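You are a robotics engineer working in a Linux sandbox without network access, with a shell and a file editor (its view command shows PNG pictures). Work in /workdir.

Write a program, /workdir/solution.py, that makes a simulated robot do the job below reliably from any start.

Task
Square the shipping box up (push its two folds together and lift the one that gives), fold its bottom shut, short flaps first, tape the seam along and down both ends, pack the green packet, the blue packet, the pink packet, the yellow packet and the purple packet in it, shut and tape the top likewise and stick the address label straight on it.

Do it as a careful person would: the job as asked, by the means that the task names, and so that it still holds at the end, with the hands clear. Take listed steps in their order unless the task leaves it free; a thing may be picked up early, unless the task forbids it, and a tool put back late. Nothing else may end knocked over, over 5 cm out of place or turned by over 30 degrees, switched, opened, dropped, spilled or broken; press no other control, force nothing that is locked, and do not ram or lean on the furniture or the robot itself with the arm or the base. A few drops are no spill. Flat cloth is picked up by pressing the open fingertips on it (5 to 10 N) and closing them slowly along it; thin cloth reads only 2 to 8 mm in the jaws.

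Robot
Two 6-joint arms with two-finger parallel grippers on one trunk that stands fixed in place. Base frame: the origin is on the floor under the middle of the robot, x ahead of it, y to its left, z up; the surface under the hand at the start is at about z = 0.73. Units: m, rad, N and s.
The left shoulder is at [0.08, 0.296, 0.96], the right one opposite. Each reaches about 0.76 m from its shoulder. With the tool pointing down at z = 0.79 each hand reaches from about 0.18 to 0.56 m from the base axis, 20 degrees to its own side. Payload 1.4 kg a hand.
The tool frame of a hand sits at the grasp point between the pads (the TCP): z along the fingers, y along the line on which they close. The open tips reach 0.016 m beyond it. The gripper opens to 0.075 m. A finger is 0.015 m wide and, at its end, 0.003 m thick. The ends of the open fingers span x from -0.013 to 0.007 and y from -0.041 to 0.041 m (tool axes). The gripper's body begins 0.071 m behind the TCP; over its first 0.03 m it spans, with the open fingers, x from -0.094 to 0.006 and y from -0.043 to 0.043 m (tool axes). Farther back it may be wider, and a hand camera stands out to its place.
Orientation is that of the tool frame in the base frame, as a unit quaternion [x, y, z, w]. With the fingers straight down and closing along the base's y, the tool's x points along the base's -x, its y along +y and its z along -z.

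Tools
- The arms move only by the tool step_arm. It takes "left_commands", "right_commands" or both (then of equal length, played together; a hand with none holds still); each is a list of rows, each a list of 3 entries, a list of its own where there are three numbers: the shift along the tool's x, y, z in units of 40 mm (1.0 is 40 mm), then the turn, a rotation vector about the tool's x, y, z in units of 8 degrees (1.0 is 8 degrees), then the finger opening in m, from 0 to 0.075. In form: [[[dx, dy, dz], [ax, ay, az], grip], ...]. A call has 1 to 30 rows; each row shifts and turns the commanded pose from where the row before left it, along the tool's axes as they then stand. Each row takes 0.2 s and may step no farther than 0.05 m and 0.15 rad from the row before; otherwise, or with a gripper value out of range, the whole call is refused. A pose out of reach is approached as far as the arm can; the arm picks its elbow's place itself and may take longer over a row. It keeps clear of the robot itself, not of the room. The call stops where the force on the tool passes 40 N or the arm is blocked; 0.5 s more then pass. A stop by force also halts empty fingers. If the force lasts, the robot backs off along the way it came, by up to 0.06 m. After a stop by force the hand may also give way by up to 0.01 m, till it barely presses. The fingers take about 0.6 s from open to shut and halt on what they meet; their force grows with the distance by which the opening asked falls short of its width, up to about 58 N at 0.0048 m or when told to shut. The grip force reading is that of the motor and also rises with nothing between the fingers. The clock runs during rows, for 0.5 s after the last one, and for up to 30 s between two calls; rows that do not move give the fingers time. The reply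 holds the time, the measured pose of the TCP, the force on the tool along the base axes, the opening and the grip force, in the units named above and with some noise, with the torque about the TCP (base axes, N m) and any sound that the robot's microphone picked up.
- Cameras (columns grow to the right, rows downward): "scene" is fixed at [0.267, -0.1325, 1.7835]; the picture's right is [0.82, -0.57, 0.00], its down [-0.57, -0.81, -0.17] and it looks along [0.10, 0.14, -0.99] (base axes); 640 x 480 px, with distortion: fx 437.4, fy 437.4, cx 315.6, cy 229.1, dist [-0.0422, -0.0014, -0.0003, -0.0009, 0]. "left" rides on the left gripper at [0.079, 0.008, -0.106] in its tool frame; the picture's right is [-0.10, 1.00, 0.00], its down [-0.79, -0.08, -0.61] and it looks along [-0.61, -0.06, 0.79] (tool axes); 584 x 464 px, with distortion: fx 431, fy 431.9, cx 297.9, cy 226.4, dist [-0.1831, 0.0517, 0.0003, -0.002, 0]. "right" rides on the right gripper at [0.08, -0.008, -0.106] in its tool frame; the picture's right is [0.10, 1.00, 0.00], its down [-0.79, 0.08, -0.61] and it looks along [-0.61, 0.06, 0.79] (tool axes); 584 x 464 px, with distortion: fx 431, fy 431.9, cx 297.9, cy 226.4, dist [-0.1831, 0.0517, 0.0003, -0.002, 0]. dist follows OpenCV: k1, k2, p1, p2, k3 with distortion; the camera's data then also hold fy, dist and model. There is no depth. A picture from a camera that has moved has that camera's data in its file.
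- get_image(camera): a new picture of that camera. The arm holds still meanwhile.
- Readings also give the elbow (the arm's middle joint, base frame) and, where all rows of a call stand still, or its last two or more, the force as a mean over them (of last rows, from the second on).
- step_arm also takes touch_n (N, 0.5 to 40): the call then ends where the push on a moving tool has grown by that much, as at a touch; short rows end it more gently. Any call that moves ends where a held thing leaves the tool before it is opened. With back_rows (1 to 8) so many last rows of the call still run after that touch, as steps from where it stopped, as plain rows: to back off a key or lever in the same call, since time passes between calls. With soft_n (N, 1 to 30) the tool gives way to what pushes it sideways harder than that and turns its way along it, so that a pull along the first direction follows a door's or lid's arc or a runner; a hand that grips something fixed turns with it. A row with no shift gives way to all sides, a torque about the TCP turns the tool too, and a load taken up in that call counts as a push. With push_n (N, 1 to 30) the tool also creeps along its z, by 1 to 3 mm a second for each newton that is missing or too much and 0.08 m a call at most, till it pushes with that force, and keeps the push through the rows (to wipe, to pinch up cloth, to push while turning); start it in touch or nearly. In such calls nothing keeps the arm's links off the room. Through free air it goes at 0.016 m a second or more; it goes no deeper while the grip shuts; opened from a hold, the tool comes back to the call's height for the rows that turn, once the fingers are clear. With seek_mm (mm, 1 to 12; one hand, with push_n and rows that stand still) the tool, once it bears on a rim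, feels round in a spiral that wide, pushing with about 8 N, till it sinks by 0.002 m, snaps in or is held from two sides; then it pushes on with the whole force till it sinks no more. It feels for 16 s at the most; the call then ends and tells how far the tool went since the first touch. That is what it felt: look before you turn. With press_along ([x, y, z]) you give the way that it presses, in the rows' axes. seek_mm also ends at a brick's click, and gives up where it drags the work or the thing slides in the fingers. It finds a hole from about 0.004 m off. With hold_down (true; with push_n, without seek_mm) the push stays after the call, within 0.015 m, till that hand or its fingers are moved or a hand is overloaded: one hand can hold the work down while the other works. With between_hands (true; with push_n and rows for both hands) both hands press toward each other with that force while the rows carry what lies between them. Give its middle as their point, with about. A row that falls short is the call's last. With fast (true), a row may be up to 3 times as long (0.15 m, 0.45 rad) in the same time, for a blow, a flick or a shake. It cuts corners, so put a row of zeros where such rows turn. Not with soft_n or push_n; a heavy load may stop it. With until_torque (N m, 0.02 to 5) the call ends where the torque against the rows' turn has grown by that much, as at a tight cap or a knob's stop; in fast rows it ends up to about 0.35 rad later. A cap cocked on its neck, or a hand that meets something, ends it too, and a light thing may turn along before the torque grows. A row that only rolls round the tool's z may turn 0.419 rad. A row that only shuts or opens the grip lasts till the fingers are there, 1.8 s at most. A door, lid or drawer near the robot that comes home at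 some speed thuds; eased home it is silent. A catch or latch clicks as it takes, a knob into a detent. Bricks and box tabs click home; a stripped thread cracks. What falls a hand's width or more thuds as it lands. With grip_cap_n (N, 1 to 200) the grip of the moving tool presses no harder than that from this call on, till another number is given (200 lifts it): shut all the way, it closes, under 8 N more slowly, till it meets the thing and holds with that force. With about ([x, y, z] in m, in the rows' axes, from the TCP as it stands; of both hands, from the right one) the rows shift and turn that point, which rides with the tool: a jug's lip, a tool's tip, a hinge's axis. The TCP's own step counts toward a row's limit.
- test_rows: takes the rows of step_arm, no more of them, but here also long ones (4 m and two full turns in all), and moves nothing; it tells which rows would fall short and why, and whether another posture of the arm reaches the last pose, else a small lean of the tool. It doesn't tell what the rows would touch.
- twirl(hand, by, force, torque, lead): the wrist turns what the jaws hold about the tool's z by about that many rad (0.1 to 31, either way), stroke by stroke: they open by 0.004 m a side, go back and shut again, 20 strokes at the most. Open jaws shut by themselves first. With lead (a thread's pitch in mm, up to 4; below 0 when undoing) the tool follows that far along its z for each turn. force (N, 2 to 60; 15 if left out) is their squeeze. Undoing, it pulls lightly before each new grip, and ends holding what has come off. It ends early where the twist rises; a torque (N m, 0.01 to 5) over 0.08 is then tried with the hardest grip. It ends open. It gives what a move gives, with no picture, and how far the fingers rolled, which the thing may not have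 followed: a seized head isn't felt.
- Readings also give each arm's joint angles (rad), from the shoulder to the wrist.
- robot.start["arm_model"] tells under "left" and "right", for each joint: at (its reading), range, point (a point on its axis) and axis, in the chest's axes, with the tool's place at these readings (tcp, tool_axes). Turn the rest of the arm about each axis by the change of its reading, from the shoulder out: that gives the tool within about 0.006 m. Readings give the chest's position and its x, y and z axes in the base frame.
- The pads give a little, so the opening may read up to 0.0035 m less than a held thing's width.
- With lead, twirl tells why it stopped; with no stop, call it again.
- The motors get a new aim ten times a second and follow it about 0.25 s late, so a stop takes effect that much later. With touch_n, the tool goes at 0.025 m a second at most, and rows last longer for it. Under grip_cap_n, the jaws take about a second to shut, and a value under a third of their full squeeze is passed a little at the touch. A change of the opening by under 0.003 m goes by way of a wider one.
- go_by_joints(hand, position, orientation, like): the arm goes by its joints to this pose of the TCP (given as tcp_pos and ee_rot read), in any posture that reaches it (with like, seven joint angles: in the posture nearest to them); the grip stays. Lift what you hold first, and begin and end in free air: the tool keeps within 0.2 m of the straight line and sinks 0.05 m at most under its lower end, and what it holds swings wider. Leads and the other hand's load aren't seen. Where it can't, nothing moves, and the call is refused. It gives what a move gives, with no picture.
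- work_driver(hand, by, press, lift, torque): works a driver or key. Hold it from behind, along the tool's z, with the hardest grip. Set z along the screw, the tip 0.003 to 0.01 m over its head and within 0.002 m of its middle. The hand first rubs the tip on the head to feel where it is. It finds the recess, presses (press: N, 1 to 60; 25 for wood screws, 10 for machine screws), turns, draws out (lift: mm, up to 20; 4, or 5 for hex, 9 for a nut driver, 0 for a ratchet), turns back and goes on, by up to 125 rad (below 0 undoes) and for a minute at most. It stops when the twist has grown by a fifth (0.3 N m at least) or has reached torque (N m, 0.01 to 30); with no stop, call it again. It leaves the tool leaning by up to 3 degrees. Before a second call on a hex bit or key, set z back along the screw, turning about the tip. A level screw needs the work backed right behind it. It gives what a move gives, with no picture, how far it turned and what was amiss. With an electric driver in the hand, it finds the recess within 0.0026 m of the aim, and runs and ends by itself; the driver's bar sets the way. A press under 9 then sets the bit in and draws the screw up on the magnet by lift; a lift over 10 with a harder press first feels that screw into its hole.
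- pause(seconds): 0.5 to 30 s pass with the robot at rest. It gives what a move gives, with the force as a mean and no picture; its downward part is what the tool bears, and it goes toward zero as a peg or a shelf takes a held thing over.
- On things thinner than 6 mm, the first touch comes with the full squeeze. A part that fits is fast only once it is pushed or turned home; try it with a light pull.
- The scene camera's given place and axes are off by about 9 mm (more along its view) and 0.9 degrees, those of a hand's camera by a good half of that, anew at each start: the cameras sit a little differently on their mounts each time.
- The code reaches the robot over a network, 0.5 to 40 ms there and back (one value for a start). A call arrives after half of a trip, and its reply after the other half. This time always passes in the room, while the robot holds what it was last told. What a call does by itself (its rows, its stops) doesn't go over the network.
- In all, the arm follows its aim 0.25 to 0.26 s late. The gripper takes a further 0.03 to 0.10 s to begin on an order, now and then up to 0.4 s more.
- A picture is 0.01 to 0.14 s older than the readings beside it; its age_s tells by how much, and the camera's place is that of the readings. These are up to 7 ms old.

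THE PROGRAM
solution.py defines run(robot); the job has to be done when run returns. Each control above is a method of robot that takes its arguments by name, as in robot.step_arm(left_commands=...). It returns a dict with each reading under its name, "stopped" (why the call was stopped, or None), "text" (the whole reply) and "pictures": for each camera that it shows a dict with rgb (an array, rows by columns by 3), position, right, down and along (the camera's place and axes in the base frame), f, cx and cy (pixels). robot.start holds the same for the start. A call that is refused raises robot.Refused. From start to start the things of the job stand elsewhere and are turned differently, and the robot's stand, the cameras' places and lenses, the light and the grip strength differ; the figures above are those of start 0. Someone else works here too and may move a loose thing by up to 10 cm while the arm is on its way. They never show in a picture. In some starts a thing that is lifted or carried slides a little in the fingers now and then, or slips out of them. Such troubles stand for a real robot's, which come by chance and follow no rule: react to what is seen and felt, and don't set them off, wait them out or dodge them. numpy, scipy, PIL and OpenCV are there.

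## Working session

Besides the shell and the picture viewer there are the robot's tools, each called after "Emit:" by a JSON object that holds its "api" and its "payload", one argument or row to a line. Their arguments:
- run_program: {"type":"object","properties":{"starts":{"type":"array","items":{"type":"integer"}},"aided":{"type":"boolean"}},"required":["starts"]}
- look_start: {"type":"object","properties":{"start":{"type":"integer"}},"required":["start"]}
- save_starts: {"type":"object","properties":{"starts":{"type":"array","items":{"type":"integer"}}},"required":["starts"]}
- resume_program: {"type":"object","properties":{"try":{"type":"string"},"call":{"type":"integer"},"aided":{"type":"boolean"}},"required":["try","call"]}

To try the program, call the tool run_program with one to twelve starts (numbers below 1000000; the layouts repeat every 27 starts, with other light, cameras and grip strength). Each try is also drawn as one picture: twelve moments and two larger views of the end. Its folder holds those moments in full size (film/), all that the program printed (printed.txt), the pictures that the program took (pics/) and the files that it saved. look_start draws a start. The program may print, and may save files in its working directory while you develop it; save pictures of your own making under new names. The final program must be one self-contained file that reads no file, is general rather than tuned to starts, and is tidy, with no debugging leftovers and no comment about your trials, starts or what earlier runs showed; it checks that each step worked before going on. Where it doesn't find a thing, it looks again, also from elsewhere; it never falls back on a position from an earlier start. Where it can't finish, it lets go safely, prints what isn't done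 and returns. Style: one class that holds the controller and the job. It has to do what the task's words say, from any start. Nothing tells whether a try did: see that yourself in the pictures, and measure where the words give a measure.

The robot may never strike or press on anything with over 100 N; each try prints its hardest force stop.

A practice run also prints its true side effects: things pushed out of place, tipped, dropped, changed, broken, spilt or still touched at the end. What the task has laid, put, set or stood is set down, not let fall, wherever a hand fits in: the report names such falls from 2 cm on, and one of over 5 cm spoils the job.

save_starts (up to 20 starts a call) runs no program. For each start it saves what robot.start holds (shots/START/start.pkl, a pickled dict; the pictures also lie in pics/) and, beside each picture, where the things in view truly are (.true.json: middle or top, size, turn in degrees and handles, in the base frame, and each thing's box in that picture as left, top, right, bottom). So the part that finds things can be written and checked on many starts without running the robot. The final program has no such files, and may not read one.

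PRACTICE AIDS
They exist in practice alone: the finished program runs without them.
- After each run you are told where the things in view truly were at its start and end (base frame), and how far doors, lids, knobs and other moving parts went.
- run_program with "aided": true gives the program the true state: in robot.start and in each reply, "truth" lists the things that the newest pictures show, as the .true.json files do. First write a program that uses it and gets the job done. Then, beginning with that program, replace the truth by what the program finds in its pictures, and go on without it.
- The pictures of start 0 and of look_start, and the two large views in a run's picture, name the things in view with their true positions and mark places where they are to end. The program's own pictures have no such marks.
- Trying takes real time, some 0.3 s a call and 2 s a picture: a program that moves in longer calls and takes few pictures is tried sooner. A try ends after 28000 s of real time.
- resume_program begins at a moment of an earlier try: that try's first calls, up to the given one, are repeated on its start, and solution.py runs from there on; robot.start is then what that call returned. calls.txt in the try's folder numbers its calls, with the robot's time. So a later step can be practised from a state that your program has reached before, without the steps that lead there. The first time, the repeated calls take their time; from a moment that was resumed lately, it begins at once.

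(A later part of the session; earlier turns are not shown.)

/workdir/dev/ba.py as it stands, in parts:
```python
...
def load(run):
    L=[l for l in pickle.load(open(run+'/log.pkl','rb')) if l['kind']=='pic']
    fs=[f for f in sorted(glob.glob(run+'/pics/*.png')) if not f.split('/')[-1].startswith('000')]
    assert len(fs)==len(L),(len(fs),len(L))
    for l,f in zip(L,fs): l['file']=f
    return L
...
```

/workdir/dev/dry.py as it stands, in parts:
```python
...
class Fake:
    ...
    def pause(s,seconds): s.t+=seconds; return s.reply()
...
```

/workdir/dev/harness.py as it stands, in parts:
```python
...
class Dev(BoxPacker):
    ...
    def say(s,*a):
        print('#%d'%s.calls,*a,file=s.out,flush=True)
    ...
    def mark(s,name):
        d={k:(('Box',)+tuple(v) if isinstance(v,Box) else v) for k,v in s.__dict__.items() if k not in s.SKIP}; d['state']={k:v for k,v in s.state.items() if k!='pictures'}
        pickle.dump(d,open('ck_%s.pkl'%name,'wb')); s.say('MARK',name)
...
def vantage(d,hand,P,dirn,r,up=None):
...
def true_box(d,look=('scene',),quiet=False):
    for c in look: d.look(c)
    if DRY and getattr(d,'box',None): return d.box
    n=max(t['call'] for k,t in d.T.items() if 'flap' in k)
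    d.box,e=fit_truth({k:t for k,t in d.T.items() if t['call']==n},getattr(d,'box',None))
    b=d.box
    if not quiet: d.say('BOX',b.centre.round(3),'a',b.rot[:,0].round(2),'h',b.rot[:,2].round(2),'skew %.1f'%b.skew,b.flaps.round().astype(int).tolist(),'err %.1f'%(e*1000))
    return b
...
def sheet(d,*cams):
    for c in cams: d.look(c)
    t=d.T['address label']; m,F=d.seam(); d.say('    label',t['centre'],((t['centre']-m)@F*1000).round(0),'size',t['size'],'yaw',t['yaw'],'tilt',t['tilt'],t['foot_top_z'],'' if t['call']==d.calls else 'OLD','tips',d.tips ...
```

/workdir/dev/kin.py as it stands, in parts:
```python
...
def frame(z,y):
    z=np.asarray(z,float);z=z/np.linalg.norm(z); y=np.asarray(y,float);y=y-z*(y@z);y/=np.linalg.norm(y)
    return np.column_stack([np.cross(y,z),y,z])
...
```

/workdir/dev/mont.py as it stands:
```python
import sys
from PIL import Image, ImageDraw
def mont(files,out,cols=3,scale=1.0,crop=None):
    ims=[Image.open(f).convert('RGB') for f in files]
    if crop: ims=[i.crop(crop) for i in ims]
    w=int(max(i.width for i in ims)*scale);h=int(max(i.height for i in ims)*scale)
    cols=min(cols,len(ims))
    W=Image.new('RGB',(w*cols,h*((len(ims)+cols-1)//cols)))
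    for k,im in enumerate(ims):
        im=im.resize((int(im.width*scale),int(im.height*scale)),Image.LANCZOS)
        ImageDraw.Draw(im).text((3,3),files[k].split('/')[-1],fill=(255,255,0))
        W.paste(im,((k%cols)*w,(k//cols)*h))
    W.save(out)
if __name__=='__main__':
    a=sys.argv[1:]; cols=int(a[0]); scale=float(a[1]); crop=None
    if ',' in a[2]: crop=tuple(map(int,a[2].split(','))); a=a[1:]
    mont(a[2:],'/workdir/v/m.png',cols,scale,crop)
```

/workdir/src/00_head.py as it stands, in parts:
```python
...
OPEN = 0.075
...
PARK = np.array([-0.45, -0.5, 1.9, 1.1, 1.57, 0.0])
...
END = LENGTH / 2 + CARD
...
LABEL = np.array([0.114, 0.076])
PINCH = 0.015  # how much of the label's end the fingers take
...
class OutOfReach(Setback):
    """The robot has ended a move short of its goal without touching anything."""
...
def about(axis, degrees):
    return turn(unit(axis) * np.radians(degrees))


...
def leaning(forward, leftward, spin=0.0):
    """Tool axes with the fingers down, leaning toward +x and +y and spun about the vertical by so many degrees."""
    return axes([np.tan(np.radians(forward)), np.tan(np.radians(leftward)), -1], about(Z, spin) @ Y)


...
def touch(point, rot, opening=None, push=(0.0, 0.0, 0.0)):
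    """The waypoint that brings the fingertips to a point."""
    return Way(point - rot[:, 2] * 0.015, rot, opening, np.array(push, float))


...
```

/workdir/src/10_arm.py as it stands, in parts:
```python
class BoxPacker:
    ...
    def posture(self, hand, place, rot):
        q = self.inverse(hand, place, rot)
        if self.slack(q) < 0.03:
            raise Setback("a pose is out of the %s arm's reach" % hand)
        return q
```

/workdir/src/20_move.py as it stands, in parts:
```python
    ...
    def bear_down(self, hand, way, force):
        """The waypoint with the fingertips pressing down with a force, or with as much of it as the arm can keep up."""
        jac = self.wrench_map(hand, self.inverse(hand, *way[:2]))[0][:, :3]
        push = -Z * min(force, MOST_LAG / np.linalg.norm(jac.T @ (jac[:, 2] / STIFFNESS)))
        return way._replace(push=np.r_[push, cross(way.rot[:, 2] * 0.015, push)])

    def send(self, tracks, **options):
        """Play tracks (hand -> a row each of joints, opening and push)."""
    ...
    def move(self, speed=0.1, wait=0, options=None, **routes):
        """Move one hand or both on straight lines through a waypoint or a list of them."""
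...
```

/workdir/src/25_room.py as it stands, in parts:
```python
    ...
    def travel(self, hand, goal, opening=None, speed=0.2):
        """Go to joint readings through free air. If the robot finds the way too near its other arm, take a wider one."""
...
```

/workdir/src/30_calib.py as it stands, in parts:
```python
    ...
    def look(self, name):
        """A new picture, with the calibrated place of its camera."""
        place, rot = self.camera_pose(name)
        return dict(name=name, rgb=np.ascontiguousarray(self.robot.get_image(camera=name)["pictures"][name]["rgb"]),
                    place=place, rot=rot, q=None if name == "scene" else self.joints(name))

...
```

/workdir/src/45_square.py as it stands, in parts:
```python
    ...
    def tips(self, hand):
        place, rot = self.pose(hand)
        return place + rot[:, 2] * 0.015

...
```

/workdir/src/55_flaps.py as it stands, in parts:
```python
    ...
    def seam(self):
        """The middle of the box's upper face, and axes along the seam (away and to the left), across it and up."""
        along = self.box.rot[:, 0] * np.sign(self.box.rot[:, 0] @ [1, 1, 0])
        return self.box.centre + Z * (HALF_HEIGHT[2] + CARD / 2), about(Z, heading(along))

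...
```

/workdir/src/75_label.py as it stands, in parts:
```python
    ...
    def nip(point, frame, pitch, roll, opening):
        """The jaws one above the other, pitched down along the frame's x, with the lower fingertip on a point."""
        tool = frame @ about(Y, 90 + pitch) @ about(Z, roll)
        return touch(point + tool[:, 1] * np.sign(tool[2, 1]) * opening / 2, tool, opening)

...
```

```bash
cd /workdir; cat runs/050_start9/log.txt | cut -c1-230; cat runs/050_start9/printed.txt | tail -5
```

```text
#225 BOX [0.391 0.059 0.782] a [-0.9  -0.44 -0.  ] h [-0. -0.  1.] skew 90.0 [[90, 90, 90, 90], [89, 92, 1, 1]] err 0.7
#225 steer left 1.0 [0. 0.]
#226 537.1 |l [0.352 0.134 0.955] e[-0.7 -1.7 -4.3] 0.3d F[-0.2  0.7  2.4] g39.5/0  
#227 538.4 |l [0.351 0.134 0.91 ] e[-1.4 -1.8 -3.7] 0.3d F[-0.   0.6  1.3] g39.5/0  
#228 540.0 |l [0.351 0.134 0.91 ] e[-1.1 -2.  -3.8] 0.3d F[-0.1  0.6  1.3] g2.4/60  
#229 541.5 |l [0.388 0.162 0.91 ] e[-2.3 -1.9 -3.7] 1.0d F[0.1 0.8 2.3] g2.4/60  
#230 543.7 |l [0.388 0.161 0.911] e[-2.2 -3.1 -3.1] 1.2d F[0.1 0.9 2.5] g39.5/0  
#231 544.8 |l [0.389 0.163 0.957] e[-1.6 -0.2 -1.9] 0.4d F[-0.1  0.5  1.9] g39.5/0  
#232 BOX [0.43  0.087 0.782] a [-0.88 -0.48 -0.  ] h [-0.  0.  1.] skew 90.0 [[90, 90, 90, 90], [89, 92, 1, 1]] err 0.4
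#232 MARK yawed
#232 long 0.7709673984663195 [123.7252 -30.3315  56.5638  59.9949  10.4034  44.1643  19.7957  23.0605] 0.8207113605064862 [ 0.0792 53.215  44.4424 60.5774 12.1944]
#233 556.7 |r [0.553 0.012 0.909] e[-0.5 -0.6  2.1] 0.2d F[-0.1  0.4 -0.2] g0.2/42  
#234 560.6 |l [0.444 0.237 0.909] e[-0.3 -0.1 -0.1] 0.7d F[-1.1  0.4  0.6] g0.0/46  
#235 563.2 |l [0.479 0.168 0.885] e[-0.6 -1.6 -3.9] 0.3d F[ 2.6 -5.3 -2.4] g0.0/46 |r [0.514 0.076 0.888] e[-1.3 -4.3 -2.1] 1.1d F[-3.   7.7 -2.7] g0.2/42  
#235 BOX [0.43  0.087 0.782] a [-0.88 -0.48 -0.  ] h [ 0. -0.  1.] skew 90.0 [[90, 90, 90, 90], [89, 92, 52, 47]] err 0.8
#236 564.9 |l [0.487 0.152 0.843] e[-0.5  0.   0.1] 0.7d F[ 0.6 -1.4 -7. ] g0.0/46 |r [0.502 0.104 0.848] e[-3.3  3.2  1.7] 0.9d F[ 0.1  0.4 -6. ] g0.2/42  
#236 BOX [0.43  0.087 0.782] a [-0.88 -0.48  0.  ] h [0. 0. 1.] skew 90.0 [[90, 90, 90, 90], [89, 92, 90, 90]] err 0.7
#237 567.4 |r [0.479 0.108 0.852] e[-1.8  3.7  1.5] 1.1d F[-1.3 -0.6 -6.5] g55.5/0  
#237    flaps [91. 92. 90. 90.] [array([33., 19.,  9.]), array([ 78., -13.,  -0.])]
#238 568.6 |r [0.477 0.104 0.847] e[-0.7 -0.8  0.5] 0.6d F[  0.4   0.3 -11. ] g55.3/0  
#238    flaps [91. 92. 90. 90.] [array([32., 15., -1.]), array([ 77., -18.,  -1.])]
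#239 570.5 |l [0.482 0.167 0.861] e[-0.5 -1.1 -1.7] 0.5d F[-1.7  1.3 -0.5] g0.0/46  
#239    flaps [91. 92. 90. 90.] [array([32., 15., -1.]), array([ 77., -18.,  -1.])]
#240 BOX [0.43  0.087 0.782] a [-0.88 -0.48 -0.  ] h [-0. -0.  1.] skew 90.0 [[90, 90, 90, 90], [91, 92, 90, 90]] err 0.7
#240 MARK long2
#241 576.0 |l [0.421 0.64  0.822] e[ 0.6 -0.6 -2.6] 0.2d F[-0.7 -0.1  0.5] g50.4/0  
#242 577.5 |l [0.42  0.64  0.751] e[-0.7 -0.2 -3.5] 0.2d F[-0.4 -0.1 -0.1] g50.4/0  
#243 579.2 |l [0.419 0.639 0.748] e[-1.8 -1.1 -7.3] 0.5d F[-0.9 -0.4  1. ] g21.8/60  
#244 580.8 |l [0.419 0.639 0.792] e[-1.1 -1.4 -5.3] 0.5d F[-0.9 -0.1  1.5] g21.8/60  
#244    flaps [91. 92. 90. 90.] [array([32., 15., -0.]), array([ 76., -18.,  -0.])]
#245 hold 0.8983813738935468 [-0.0378 85.2956 31.2816]
#246 591.7 |l [0.327 0.116 1.308] e[-4.1  0.7 -0.3] 1.6d F[ 1.3 -1.8 -0.5] g21.8/60  
#247 596.5 |l [ 0.277 -0.011  0.975] e[ 1.6 -0.1 -1.2] 1.0d F[-2.1  2.8 -0.7] g21.8/60  
#248 598.6 |l [ 0.293 -0.003  0.977] e[5.4 0.8 0.7] 1.7d F[ 6.4 -0.1 -1.3] g21.8/59  heard: rip
#248    roller [-125.7   -4.1  -53.6] force [3.  5.1 4.7] tilt 1
#249 600.9 |l [ 0.299 -0.001  1.049] e[11.   3.6  9. ] 5.3d F[-3.   5.2 -0.4] g21.8/60  heard: snap, rip
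#249    roller [-110.3   -9.4   19.6] force [-0.7  3.9  2.3] tilt 4
#250 603.3 |l [0.35  0.029 1.04 ] e[-4.2 -2.7 -3.2] 1.2d F[-1.7  3.5 -5.7] g21.8/60  heard: rip, rip
#250    roller [-68.1  -0.9   8.2] force [ 0.3  2.1 -4.4] tilt -1
#251 607.4 |r [ 0.433 -0.     0.845] e[ 0.1 -3.4  0.7] 0.6d F[  0.4   1.2 -13.5] g0.1/40  
#252 614.1 |l [0.595 0.164 1.008] e[-2.2 -1.4 -1.4] 0.5d F[ 2.2  0.2 -5.3] g21.8/60  heard: rip, rip, rip, rip
#253 615.4 |l [0.628 0.182 0.992] e[-0.5 -0.6 -2.4] 1.4d F[ 1.8  0.3 -4.8] g21.8/60  heard: rip
#253    roller [87.6 -0.9  6.4] force [-0.5  0.2 -5.9] tilt -51
#254 617.3 |l [0.674 0.208 0.977] e[  3.8   1.9 -17.4] 4.7d F[-0.4  0.2 -2.8] g21.8/60  heard: rip
#254    roller [149.5  -1.7 -16. ] force [-1.  -0.2 -1.3] tilt -47
#255 620.7 |l [0.67  0.203 0.931] e[-3.  -3.8  4.2] 1.1d F[-6.8 -1.1 -4.4] g21.8/60  heard: rip, rip
#255    roller [132.   -1.2 -51.7] force [-5.1  0.6 -1.2] tilt -52
#256 623.4 |l [0.612 0.173 0.973] e[1.6 0.5 4.3] 1.2d F[-3.1 -1.  -3.7] g21.8/59  heard: snap, rip, snap
#256    roller [139.7  -2.9 -51.8] force [-2.3  0.1 -2.6] tilt -27
#257 625.4 |l [0.628 0.183 1.038] e[ 0.3  0.4 -1.5] 1.8d F[-1.5  0.6 -1.8] g21.8/60  
#257    roller [161.4  -1.4  11.7] force [-0.6  1.3 -0.7] tilt -26
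#258 627.3 |r [0.433 0.002 0.865] e[ 0.5 -1.4 -2.2] 1.2d F[ 0.2  0.6 -1.3] g0.1/41  
#259 633.9 |l [0.422 0.642 0.798] e[0.5 1.8 0.8] 0.7d F[-0.4 -0.4  0.2] g21.8/60  
#260 635.3 |l [0.419 0.639 0.758] e[-2.3 -0.8 -1.6] 0.3d F[-0.1 -0.2  0.1] g21.8/61  
#261 636.6 |l [0.42  0.64  0.748] e[-0.9  0.   2.8] 0.4d F[ 0.1 -0.2 -1.5] g21.8/60  
#262 637.5 |l [0.421 0.64  0.748] e[-1.6 -0.3  1. ] 0.5d F[ 0.1 -0.2 -1.4] g21.8/60  
#263 639.1 |l [0.422 0.643 0.748] e[-0.1  3.   1.3] 1.0d F[-0.2 -0.6 -0.9] g49.7/0  
#264 640.6 |l [0.42  0.639 0.81 ] e[-1.6 -1.  -6.6] 0.6d F[-1.  -0.4  1.8] g49.8/0  
#265 645.2 |r [ 0.267 -0.402  1.076] e[-0.9 -0.7  1.7] 0.1d F[ 0.5 -0.3 -1. ] g0.1/40  
#266 BOX [0.431 0.087 0.782] a [-0.88 -0.48 -0.  ] h [-0. -0.  1.] skew 90.0 [[90, 90, 90, 90], [91, 92, 90, 90]] err 0.6
#266 MARK taped2
#267 650.8 |l [0.419 0.638 0.823] e[-0.  -2.2 -0.9] 0.3d F[-0.4 -0.1  1. ] g49.8/0  
#268 652.4 |l [0.418 0.64  0.751] e[-0.9 -1.  -3.2] 0.4d F[-0.4 -0.2  0.2] g49.8/0  
#269 654.1 |l [0.418 0.64  0.75 ] e[-0.5 -0.6 -3.8] 0.4d F[-0.6 -0.4  0.6] g21.7/60  
#270 655.6 |l [0.417 0.641 0.795] e[-1.8 -0.  -5. ] 0.4d F[-0.3 -0.3  2.3] g21.7/60  
#271 658.0 |l [0.415 0.379 0.797] e[-3.1 -1.9 -3.4] 0.9d F[-0.1  0.3  2. ] g21.7/60  
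#272 659.3 |l [0.415 0.378 0.759] e[-2.8 -2.6 -3.4] 0.7d F[-0.2  0.5  0.9] g21.7/59  
#273 660.7 |l [0.418 0.38  0.751] e[ 0.6 -1.2  3. ] 0.5d F[ 0.7  0.4 -3.4] g21.7/60  
#274 661.6 |l [0.419 0.38  0.751] e[-0.1 -2.1  2. ] 0.3d F[ 0.5  0.3 -2.7] g21.7/60  
#275 664.0 |l [0.419 0.381 0.752] e[ 0.5 -1.1  3. ] 0.4d F[ 0.8  0.3 -3.4] g49.9/0  
#276 665.5 |l [0.42  0.381 0.815] e[ 1.  -0.7 -3.5] 0.3d F[-1.6 -0.4  3.9] g49.9/0  
#277 667.7 |l [0.268 0.394 1.069] e[-0.8 -3.5 -2.5] 0.5d F[-1.5 -0.3  1.8] g49.9/0  
#278 BOX [0.431 0.087 0.782] a [-0.88 -0.48 -0.  ] h [ 0. -0.  1.] skew 90.0 [[90, 90, 90, 90], [91, 92, 90, 90]] err 0.7
#278 MARK back
#278 label -90 0.9992527339110981 [39.9253]
#279 676.3 |r [ 0.398 -0.204  0.812] e[-2.6 -4.4 -2.2] 0.7d F[-3.1  0.8  2.4] g44.8/0  
#280 677.8 |r [ 0.439 -0.202  0.813] e[ 0.4 -1.8  1.3] 0.4d F[-1.5  0.2  0.5] g44.8/0  
#281     label [0.48, -0.2, 0.805] [ -95. -275.  -29.] size [0.076, 0.114, 0.0] yaw -90.0 tilt 0 [0.804, 0.806]  tips [ 0.451 -0.202  0.804]
#282 678.8 |r [ 0.431 -0.202  0.819] e[-0.9 -1.9  0.4] 0.3d F[-1.5  0.4  1.2] g19.8/0  
#283     label [0.48, -0.2, 0.808] [ -95. -275.  -26.] size [0.076, 0.114, 0.0] yaw -90.0 tilt 0 [0.805, 0.812]  tips [ 0.442 -0.202  0.809]
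#284 680.4 |r [ 0.433 -0.201  0.825] e[ 7.8 -1.1 12.8] 2.9d F[-1.9  0.7 -1.3] g0.3/60  
#285     label [0.485, -0.199, 0.817] [ -90. -277.  -17.] size [0.076, 0.114, 0.0] yaw -90.0 tilt 0 [0.805, 0.829]  tips [ 0.445 -0.201  0.816]
#286 683.0 |r [ 0.449 -0.2    0.887] e[3.  0.1 1.9] 0.3d F[-1.8  0.3  1.2] g0.3/60  
#287     label [0.486, -0.195, 0.847] [ -88. -274.   13.] size [0.076, 0.114, 0.0] yaw -89.0 tilt 49 [0.805, 0.888]  tips [ 0.461 -0.2    0.877]
#288 684.8 |r [ 0.448 -0.201  0.946] e[ 1.  -0.7  1. ] 0.3d F[-1.5  0.2  1. ] g0.3/60  
#290     label [0.483, -0.196, 0.906] [ -91. -273.   72.] size [0.076, 0.114, 0.0] yaw -89.0 tilt 51 [0.863, 0.948]  tips [ 0.459 -0.201  0.936]
#290 MARK peeled
#291 687.9 |r [0.4   0.116 0.966] e[-1.  -2.1  0.7] 0.3d F[ 0.3  0.3 -0. ] g0.3/60  
#293     label [0.43, 0.136, 0.925] [23. 43. 91.] size [0.076, 0.114, 0.0] yaw -61.0 tilt 51 [0.883, 0.968]  tips [0.41  0.121 0.956]
#294 689.7 |r [0.399 0.116 0.923] e[-1.9 -2.1 -1.8] 0.4d F[ 0.5  0.3 -0.3] g0.3/60  
#295     label [0.429, 0.135, 0.882] [22. 43. 48.] size [0.076, 0.114, 0.0] yaw -61.0 tilt 52 [0.839, 0.925]  tips [0.409 0.121 0.914]
#296 691.1 |r [0.384 0.107 0.906] e[-0.1 -2.  -1.3] 0.5d F[-0.6 -0.   0.7] g0.3/60  
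#297     label [0.42, 0.129, 0.871] [11. 42. 37.] size [0.076, 0.114, 0.0] yaw -61.0 tilt 40 [0.834, 0.907]  tips [0.394 0.112 0.897]
#298 692.7 |r [0.368 0.098 0.878] e[-0.8 -2.1  0. ] 0.3d F[-0.   0.1  0.2] g0.3/60  
#299     label [0.411, 0.124, 0.857] [ 1. 42. 23.] size [0.076, 0.114, 0.0] yaw -61.0 tilt 22 [0.834, 0.879]  tips [0.379 0.104 0.868]
#300 694.1 |r [0.365 0.097 0.856] e[ 0.4 -0.2  7.2] 1.1d F[ 1.1  0.7 -1.6] g0.3/60  
#301     label [0.408, 0.124, 0.847] [-2. 43. 13.] size [0.076, 0.114, 0.0] yaw -61.0 tilt 0 [0.834, 0.859]  tips [0.375 0.103 0.847]
#301 pat 1.0 [-18.8169 -13.3868   1.8768]
#302 697.1 |l [0.452 0.15  0.86 ] e[-0.6 -0.3 -0.1] 0.4d F[-0.7  0.  -0. ] g49.9/0  
#303     label [0.408, 0.124, 0.847] [-2. 43. 13.] size [0.076, 0.114, 0.0] yaw -61.0 tilt 0 [0.834, 0.859]  tips [0.375 0.103 0.847]
#304 700.7 |l [0.444 0.143 0.857] e[11.7  4.4  8. ] 2.8d F[-1.5 -2.7 -8.8] g49.6/0  
#306     label [0.408, 0.124, 0.847] [-2. 43. 13.] size [0.076, 0.114, 0.0] yaw -61.0 tilt 0 [0.834, 0.859]  tips [0.374 0.104 0.847]
#307 702.2 |r [0.368 0.1   0.858] e[-1.  -0.   2.6] 0.4d F[ 1.   0.4 -0.5] g16.2/0  
#308     label [0.407, 0.123, 0.844] [-3. 43. 10.] size [0.076, 0.114, 0.0] yaw -61.0 tilt 0 [0.834, 0.854]  tips [0.378 0.105 0.848]
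#309 703.8 |r [0.338 0.081 0.857] e[ 0.  -2.  -2.4] 0.4d F[-1.2 -0.4  1.2] g16.2/0  
#310     label [0.403, 0.121, 0.836] [-8. 43.  2.] size [0.076, 0.114, 0.0] yaw -61.0 tilt 0 [0.834, 0.837]  tips [0.348 0.086 0.847]
#311 705.0 |r [0.325 0.076 0.906] e[0.2 0.2 0.4] 0.3d F[-0.4 -0.   0.5] g16.2/0  
#312     label [0.403, 0.121, 0.836] [-8. 43.  2.] size [0.076, 0.114, 0.0] yaw -61.0 tilt 0 [0.834, 0.837]  tips [0.335 0.081 0.896]
#313 710.3 |r [ 0.268 -0.403  1.078] e[ 0.2 -1.5  3.6] 0.5d F[ 0.3 -0.1 -0.6] g16.2/0  
#314 712.6 |l [0.422 0.131 0.857] e[8.2 3.  7.6] 1.7d F[-1.  -2.5 -9. ] g49.6/0  
#314     label [0.398, 0.117, 0.836] [-14.  42.   2.] size [0.076, 0.114, 0.0] yaw -60.0 tilt 0 [0.834, 0.837]  tips [ 0.276 -0.407  1.066]
#315 715.0 |l [0.403 0.12  0.857] e[8.8 2.2 8.2] 1.9d F[-1.1 -2.6 -9.1] g49.6/0  
#315     label [0.39, 0.11, 0.836] [-25.  40.   2.] size [0.076, 0.114, 0.0] yaw -59.0 tilt 0 [0.834, 0.837]  tips [ 0.276 -0.407  1.066]
#316 717.3 |l [0.381 0.109 0.856] e[6.9 2.  7.3] 1.2d F[-0.7 -2.6 -8.9] g49.6/0  
#316     label [0.386, 0.108, 0.836] [-29.  40.   2.] size [0.076, 0.114, 0.0] yaw -58.0 tilt 0 [0.834, 0.837]  tips [ 0.276 -0.407  1.067]
#317 718.6 |l [0.376 0.108 0.861] e[2.1 0.9 0.4] 0.7d F[-0.7 -0.6 -0.9] g49.7/0  
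#318     label [0.386, 0.108, 0.836] [-29.  40.   2.] size [0.076, 0.114, 0.0] yaw -58.0 tilt 0 [0.834, 0.837]  tips [ 0.276 -0.407  1.067]
#319 721.6 |l [0.267 0.398 1.068] e[-2.7  0.3 -3.3] 0.3d F[-0.8 -0.2  0.8] g49.7/0  
#320     label [0.386, 0.108, 0.836] [-29.  40.   2.] size [0.076, 0.114, 0.0] yaw -58.0 tilt 0 [0.834, 0.837]  tips [ 0.276 -0.407  1.067]
#320 MARK end
```

View /workdir/runs/050_start9/film.png

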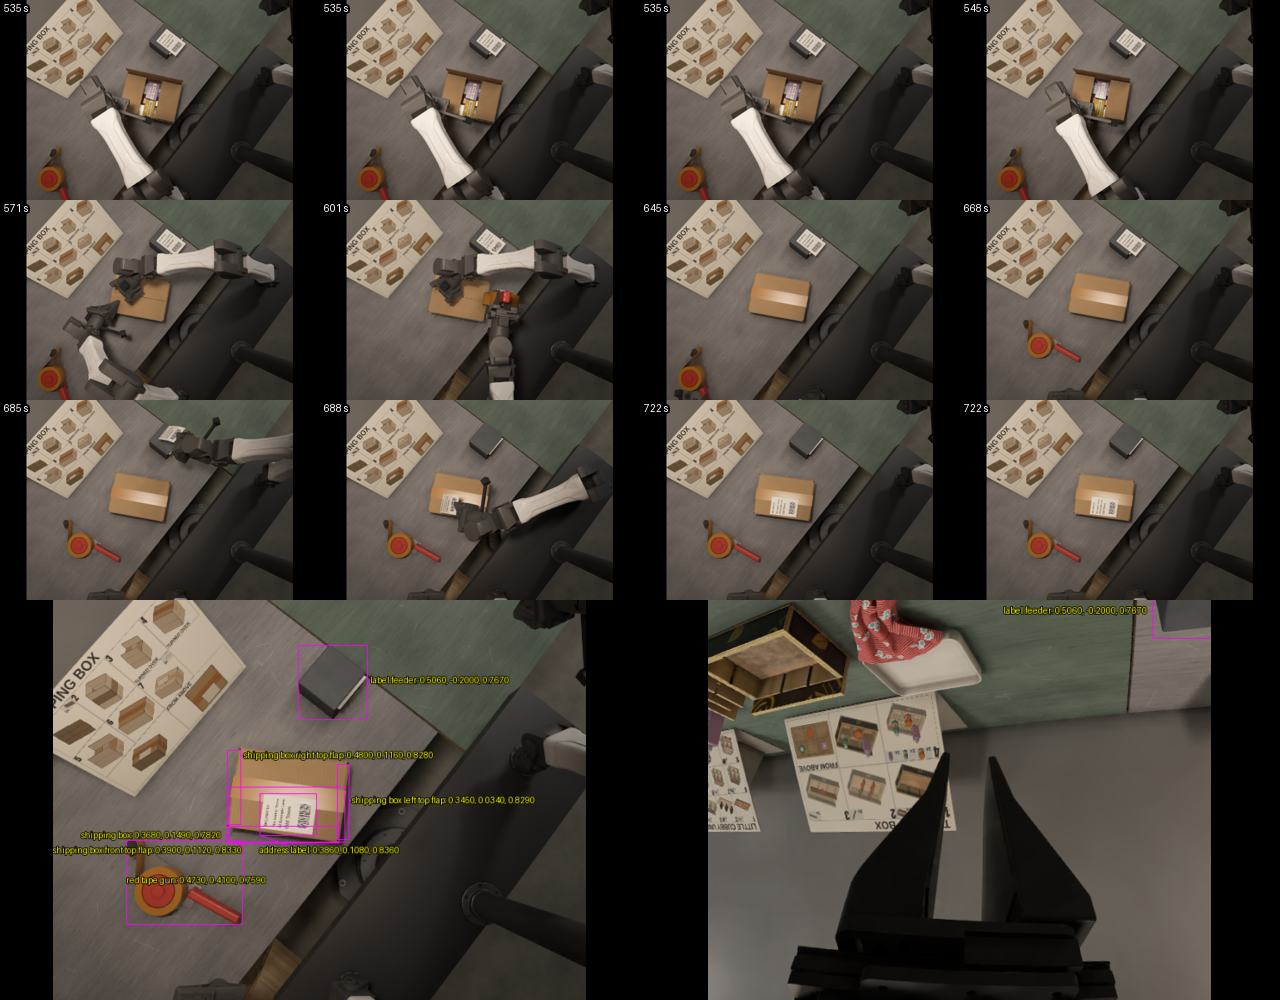

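```bash
cd /workdir
cd runs/050_start9; ls v*; cd ../..; python3 dev/mont.py 3 0.8 runs/050_start9/v0{281,285,290,301,303,305,306,312,318}_*.png
```

```text
v0225_scene.png
v0232_scene.png
v0240_scene.png
v0245_left.png
v0266_scene.png
v0278_scene.png
v0281_right.png
v0283_right.png
v0285_right.png
v0287_right.png
v0289_right.png
v0290_scene.png
v0292_right.png
v0293_scene.png
v0295_right.png
v0297_right.png
v0299_right.png
v0301_right.png
v0303_left.png
v0305_left.png
v0306_right.png
v0308_right.png
v0310_right.png
v0312_right.png
v0318_left.png
v0320_scene.png
```

View /workdir/v/m.png

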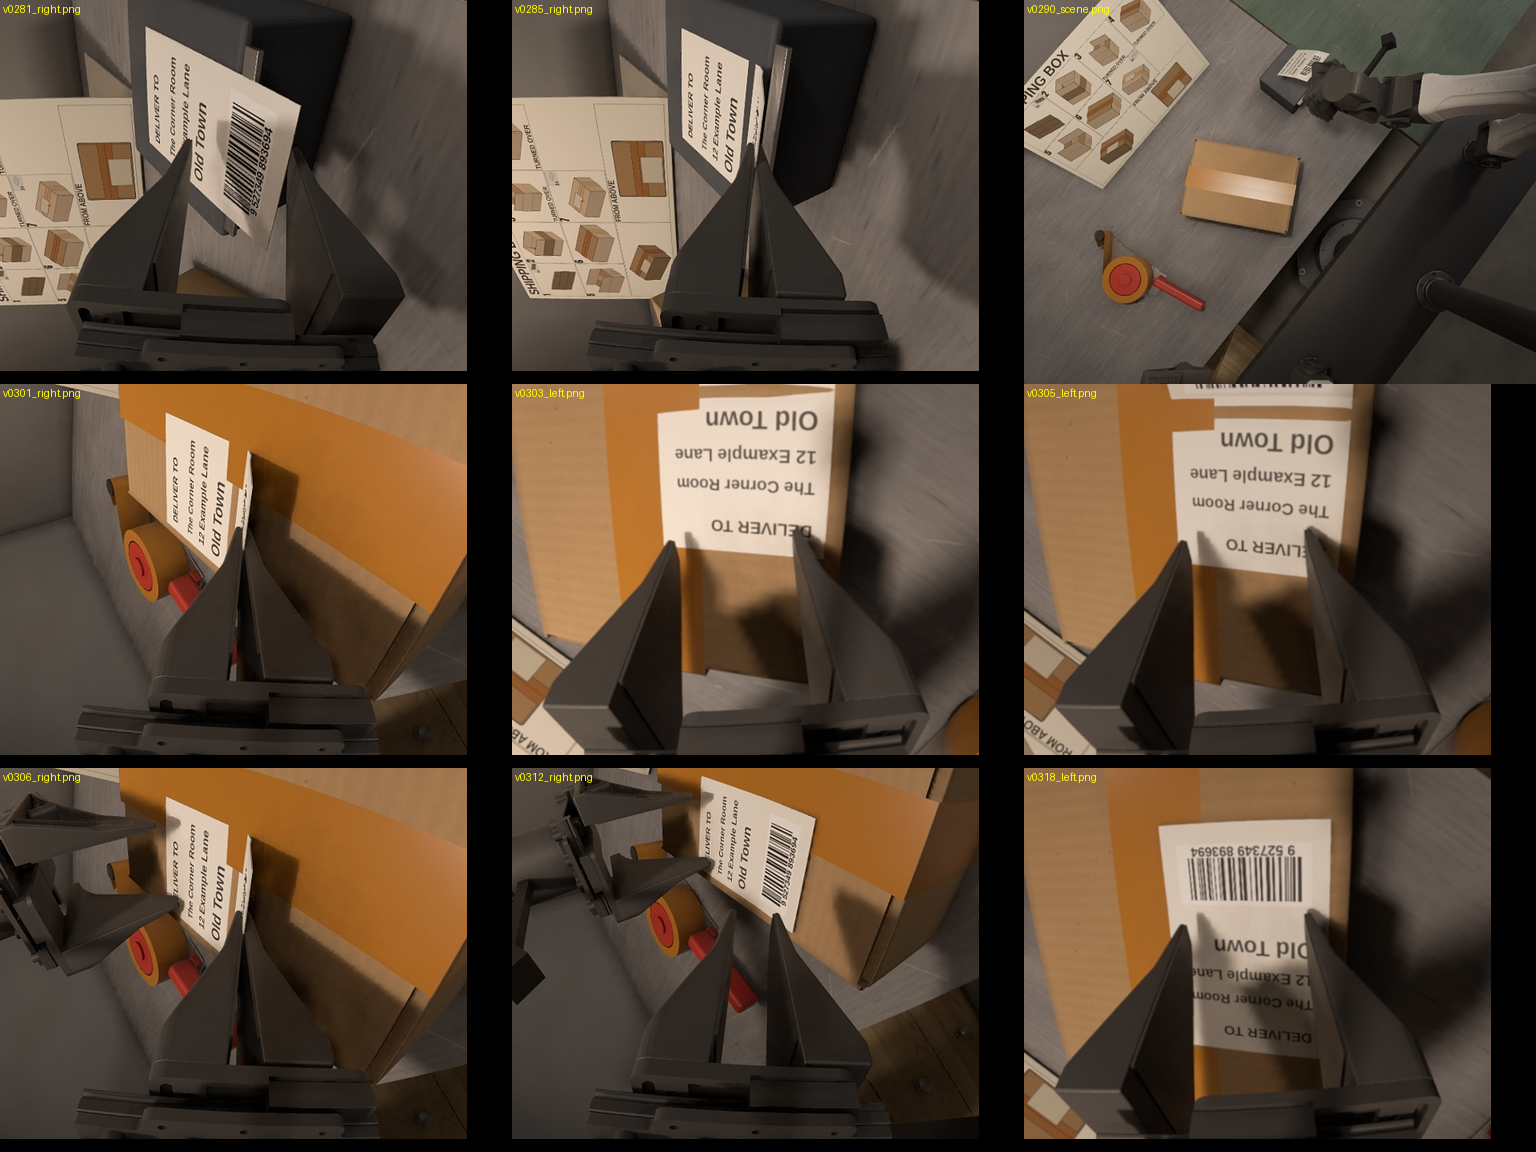

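```bash
cd /workdir; python3 - <<'E'
import pickle
rec=pickle.load(open('runs/050_start9/rec.pkl','rb'))
for r in rec:
    if r['n'] in (281,320):
        print([t for t in r['reply']['truth'] if 'label' in t['name']])
    if r['n'] in (248,249,256): print(r['reply'].get('heard'), {k:v for k,v in r['reply'].items() if 'left' in k})
E
cat > dev/e21.py <<'E'
def main(d):
    true_box(d); middle,frame=d.seam(); roll=-90
    spot, free = middle + frame @ [0, 0.041, 0], LABEL[0] - PINCH
    def lay(angle, back=0.0, up=0.0, opening=0.0):
        point = spot + frame @ (X * (LABEL[0] / 2 - back) - about(Y, angle) @ X * free + Z * up)
        return d.nip(point, frame, 40, roll, opening)
    def pat(a,up=0.001,b=0,op=0.04): return touch(spot+frame@[a,b,up],frame@leaning(-10,-10,0),op)
    def press(a,f=6,**k):
        d.move(0.1,left=pat(a,0.02,**k)); d.move(0.04,1,left=[pat(a,**k),d.bear_down('left',pat(a,**k),f)]); sheet(d)
    def lift(a,**k): d.move(0.06,left=[pat(a,**k),pat(a,0.025,**k)]); sheet(d)
    def dragtest(a,da,f):
        press(a,f); w=pat(a+da); d.move(0.03,1,left=d.bear_down('left',w,f)); d.say('DRAG',f); sheet(d); d.say('tips',((d.tips('left')-spot)@frame*1000).round()); lift(a+da)
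    d.travel("right", d.posture("right", *lay(55, up=0.04)[:2]), speed=0.15); d.look('scene')
    d.move(0.04, right=[lay(a) for a in (55,40,25,8)]); sheet(d,'right')
    d.travel('left',d.posture('left',*pat(0.03,0.025)[:2]),0.04); d.look('left')
    press(0.03)
    d.move(0.05, 3, right=lay(8, opening=0.016)); sheet(d)
    d.move(0.05, right=[lay(8, 0.035, 0.0, 0.016),lay(8, 0.05, 0.05, 0.016)]); sheet(d,'right')
    d.travel('right',PARK); lift(0.03); d.look('left')
    for a in (0.0,-0.025,-0.045,0.045): press(a); lift(a)
    d.look('left'); d.mark('patted')
    dragtest(0,0.025,2); d.look('left')
    dragtest(0,-0.03,6); d.look('left')
    press(0,12); d.state=d.robot.pause(seconds=4); lift(0)
    dragtest(0,0.03,4); d.look('left')
    d.travel('left',PARK)
    for h,P,dirn in (('right',middle+frame@[-END,0,-0.03],[1,0.7,-0.9]),('right',middle+frame@[END,0,-0.03],[-0.8,1,-0.9]),('left',middle+frame@[END,0,-0.03],[-0.8,-1,-0.9])):
        v=vantage(d,h,P,frame@np.array(dirn),0.26)
        if v:
            try: d.travel(h,d.posture(h,*v),OPEN); d.look(h); d.travel(h,PARK)
            except Setback as e: d.say(e)
        else: d.say('no vantage',h,dirn)
Dev.SKIP+=('last',)
E
python3 dev/mk.py dev/e21.py runs/050_start9/ck_peeled.pkl; python3 dev/dry.py 9 resume; cut -c1-150 /tmp/dry/log.txt | tail -12
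```

```text
rip {'left_tcp_pos': [0.2921, -0.006, 0.9854], 'left_ee_rot': [0.372, 0.64, -0.329, 0.586], 'left_ft_force': [-5.8, 0.7, -0.1], 'left_moment': [-0.26, 0.86, 0.08], 'left_finger_gap': 0.0218, 'left_finger_force': 59.4, 'left_joint angles': [0.843, -0.23, 0.0, 2.752, -0.855, 1.377, -0.035], 'left_elbow': [0.0319, 0.328, 1.2175], "left joints allow a turn about the tool's z of": [1.92, -2.094]}
snap, rip {'left_tcp_pos': [0.2982, -0.0022, 1.0572], 'left_ee_rot': [0.371, 0.627, -0.311, 0.61], 'left_ft_force': [-0.6, -0.8, -7.3], 'left_moment': [-0.16, -0.16, -0.07], 'left_finger_gap': 0.0218, 'left_finger_force': 59.8, 'left_joint angles': [0.841, -0.426, 0.0, 2.576, -0.517, 1.405, -0.073], 'left_elbow': [0.0005, 0.3696, 1.1995], "left joints allow a turn about the tool's z of": [1.92, -2.094]}
snap, rip, snap {'left_tcp_pos': [0.613, 0.1688, 0.9767], 'left_ee_rot': [0.242, 0.703, -0.475, 0.471], 'left_ft_force': [9.6, 2.1, -2.7], 'left_moment': [0.24, -0.28, -0.15], 'left_finger_gap': 0.0218, 'left_finger_force': 59.4, 'left_joint angles': [-0.044, 0.742, 0.0, 1.485, -0.393, 0.419, 0.218], 'left_elbow': [0.2585, 0.3069, 1.1568], "left joints allow a turn about the tool's z of": [2.269, -1.745]}
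[{'name': 'address label', 'centre': [0.48, -0.2, 0.805], 'size': [0.076, 0.114, 0.0], 'yaw': -90.0, 'tilt': 0, 'foot_top_z': [0.804, 0.806]}, {'name': 'label feeder', 'centre': [0.506, -0.2, 0.767], 'size': [0.12, 0.118, 0.075], 'yaw': -90.0, 'tilt': 0, 'foot_top_z': [0.73, 0.805]}]
[{'name': 'address label', 'centre': [0.386, 0.108, 0.836], 'size': [0.076, 0.114, 0.0], 'yaw': -58.0, 'tilt': 0, 'foot_top_z': [0.834, 0.837]}, {'name': 'label feeder', 'centre': [0.506, -0.2, 0.767], 'size': [0.12, 0.118, 0.075], 'yaw': -90.0, 'tilt': 0, 'foot_top_z': [0.73, 0.805]}]
resume at call 290
dry: 92 s, 344 calls
#335 DRAG 4
#335     label [0.48, -0.2, 0.805] [ -95. -275.  -29.] size [0.076, 0.114, 0.0] yaw -90.0 tilt 0 [0.804, 0.806] OLD tips [ 0.276 -0.405  1.062]
#335 tips [30.  0.  1.]
#336 75.0 |l [0.438 0.141 0.874] e[0. 0. 0.] 0.0d F[0.1 0.3 0.8] g40.0/0  
#336     label [0.48, -0.2, 0.805] [ -95. -275.  -29.] size [0.076, 0.114, 0.0] yaw -90.0 tilt 0 [0.804, 0.806] OLD tips [ 0.276 -0.405  1.062]
#338 77.5 |l [0.269 0.397 1.072] e[0. 0. 0.] 0.0d F[-0.2  0.1  0. ] g40.0/0  
#339 80.6 |r [ 0.28  -0.059  0.871] e[0. 0. 0.] 0.0d F[ 0.7 -0.4 -1.7] g75.0/0  
#341 83.7 |r [ 0.268 -0.401  1.074] e[0. 0. 0.] 0.0d F[-0.6  0.4  1.1] g75.0/0  
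#341 no vantage right [-0.8, 1, -0.9]
#342 87.8 |l [0.55  0.25  0.877] e[0. 0. 0.] 0.0d F[-0.1 -0.2 -0.2] g75.0/0  
#344 91.9 |l [0.269 0.397 1.072] e[0. 0. 0.] 0.0d F[0.  0.2 0. ] g75.0/0  
#344 MARK end
```

Emit:
{"api": "resume_program", "payload": {
  "try": "runs/050_start9",
  "call": 290,
  "aided": true
}}

```text
start 9: the program ran to its end; ended at 781 s after 54 calls; force stops 0; side effects: none; picture: runs/051_start9/film.png
truly, at the start (base frame, m): shipping box middle [0.415, 0.185, 0.732], turned -90.0 degrees; green packet middle [0.61, 0.27, 0.746], turned -87.0 degrees; shipping box inside top [0.37, 0.185, 0.818], turned -90.0 degrees; blue packet middle [0.61, 0.15, 0.745], turned -92.0 degrees; pink packet middle [0.654, 0.033, 0.742], turned -7.0 degrees; yellow packet middle [0.651, -0.132, 0.744], turned -78.0 degrees; purple packet middle [0.391, -0.2, 0.742], turned 75.0 degrees; address label middle [0.48, -0.2, 0.805], turned -90.0 degrees; shipping box back bottom flap middle [0.321, 0.015, 0.742], turned to 0.0 degrees (shut 90.0, open 0.0); shipping box back wall middle [0.415, 0.015, 0.742], turned to 178.0 degrees (shut 90.0, open 0.0); shipping box left bottom flap middle [0.325, 0.22, 0.739], turned to 0.0 degrees (shut 90.0, open 0.0); shipping box back top flap middle [0.509, 0.015, 0.742], turned to 0.0 degrees (shut 90.0, open 0.0); label feeder middle [0.506, -0.2, 0.767], turned -90.0 degrees; shipping box front bottom flap middle [0.321, 0.185, 0.732], turned to 0.0 degrees (shut 90.0, open 0.0); shipping box left wall middle [0.415, 0.22, 0.739], turned to 2.0 degrees (shut 90.0, open 0.0); shipping box left top flap middle [0.505, 0.22, 0.739], turned to 0.0 degrees (shut 90.0, open 0.0)
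truly, at the end (base frame, m): shipping box middle [0.389, 0.163, 0.782], turned 28.0 degrees; address label middle [0.406, 0.121, 0.835], turned -61.0 degrees; red tape gun middle [0.473, 0.41, 0.759], turned 11.0 degrees; shipping box front top flap middle [0.41, 0.125, 0.833], turned to 90.3 degrees (shut 90.0, open 0.0); shipping box right top flap middle [0.5, 0.125, 0.828], turned to 91.5 degrees (shut 90.0, open 0.0); shipping box left top flap middle [0.361, 0.05, 0.829], turned to 90.2 degrees (shut 90.0, open 0.0); label feeder middle [0.506, -0.2, 0.767], turned -90.0 degrees
truly, parts that move: shipping box back bottom flap turns from 90 (shut) to 0 (open) degrees: 0 at the start, 0 to 90 on the way, 90 at the end; shipping box back wall turns from 90 (shut) to 0 (open) degrees: 178 at the start, 90 to 178 on the way, 90 at the end; shipping box left bottom flap turns from 90 (shut) to 0 (open) degrees: 0 at the start, 0 to 0 on the way, 0 at the end; shipping box back top flap turns from 90 (shut) to 0 (open) degrees: 0 at the start, 0 to 90.3 on the way, 90 at the end; shipping box front bottom flap turns from 90 (shut) to 0 (open) degrees: 0 at the start, 0 to 90 on the way, 90 at the end; shipping box left wall turns from 90 (shut) to 0 (open) degrees: 2 at the start, 2 to 90 on the way, 90 at the end; shipping box left top flap turns from 90 (shut) to 0 (open) degrees: 0 at the start, 0 to 91.2 on the way, 90.2 at the end; shipping box front top flap turns from 90 (shut) to 0 (open) degrees: 0.8 at the start, 0.5 to 90.4 on the way, 90.3 at the end
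```

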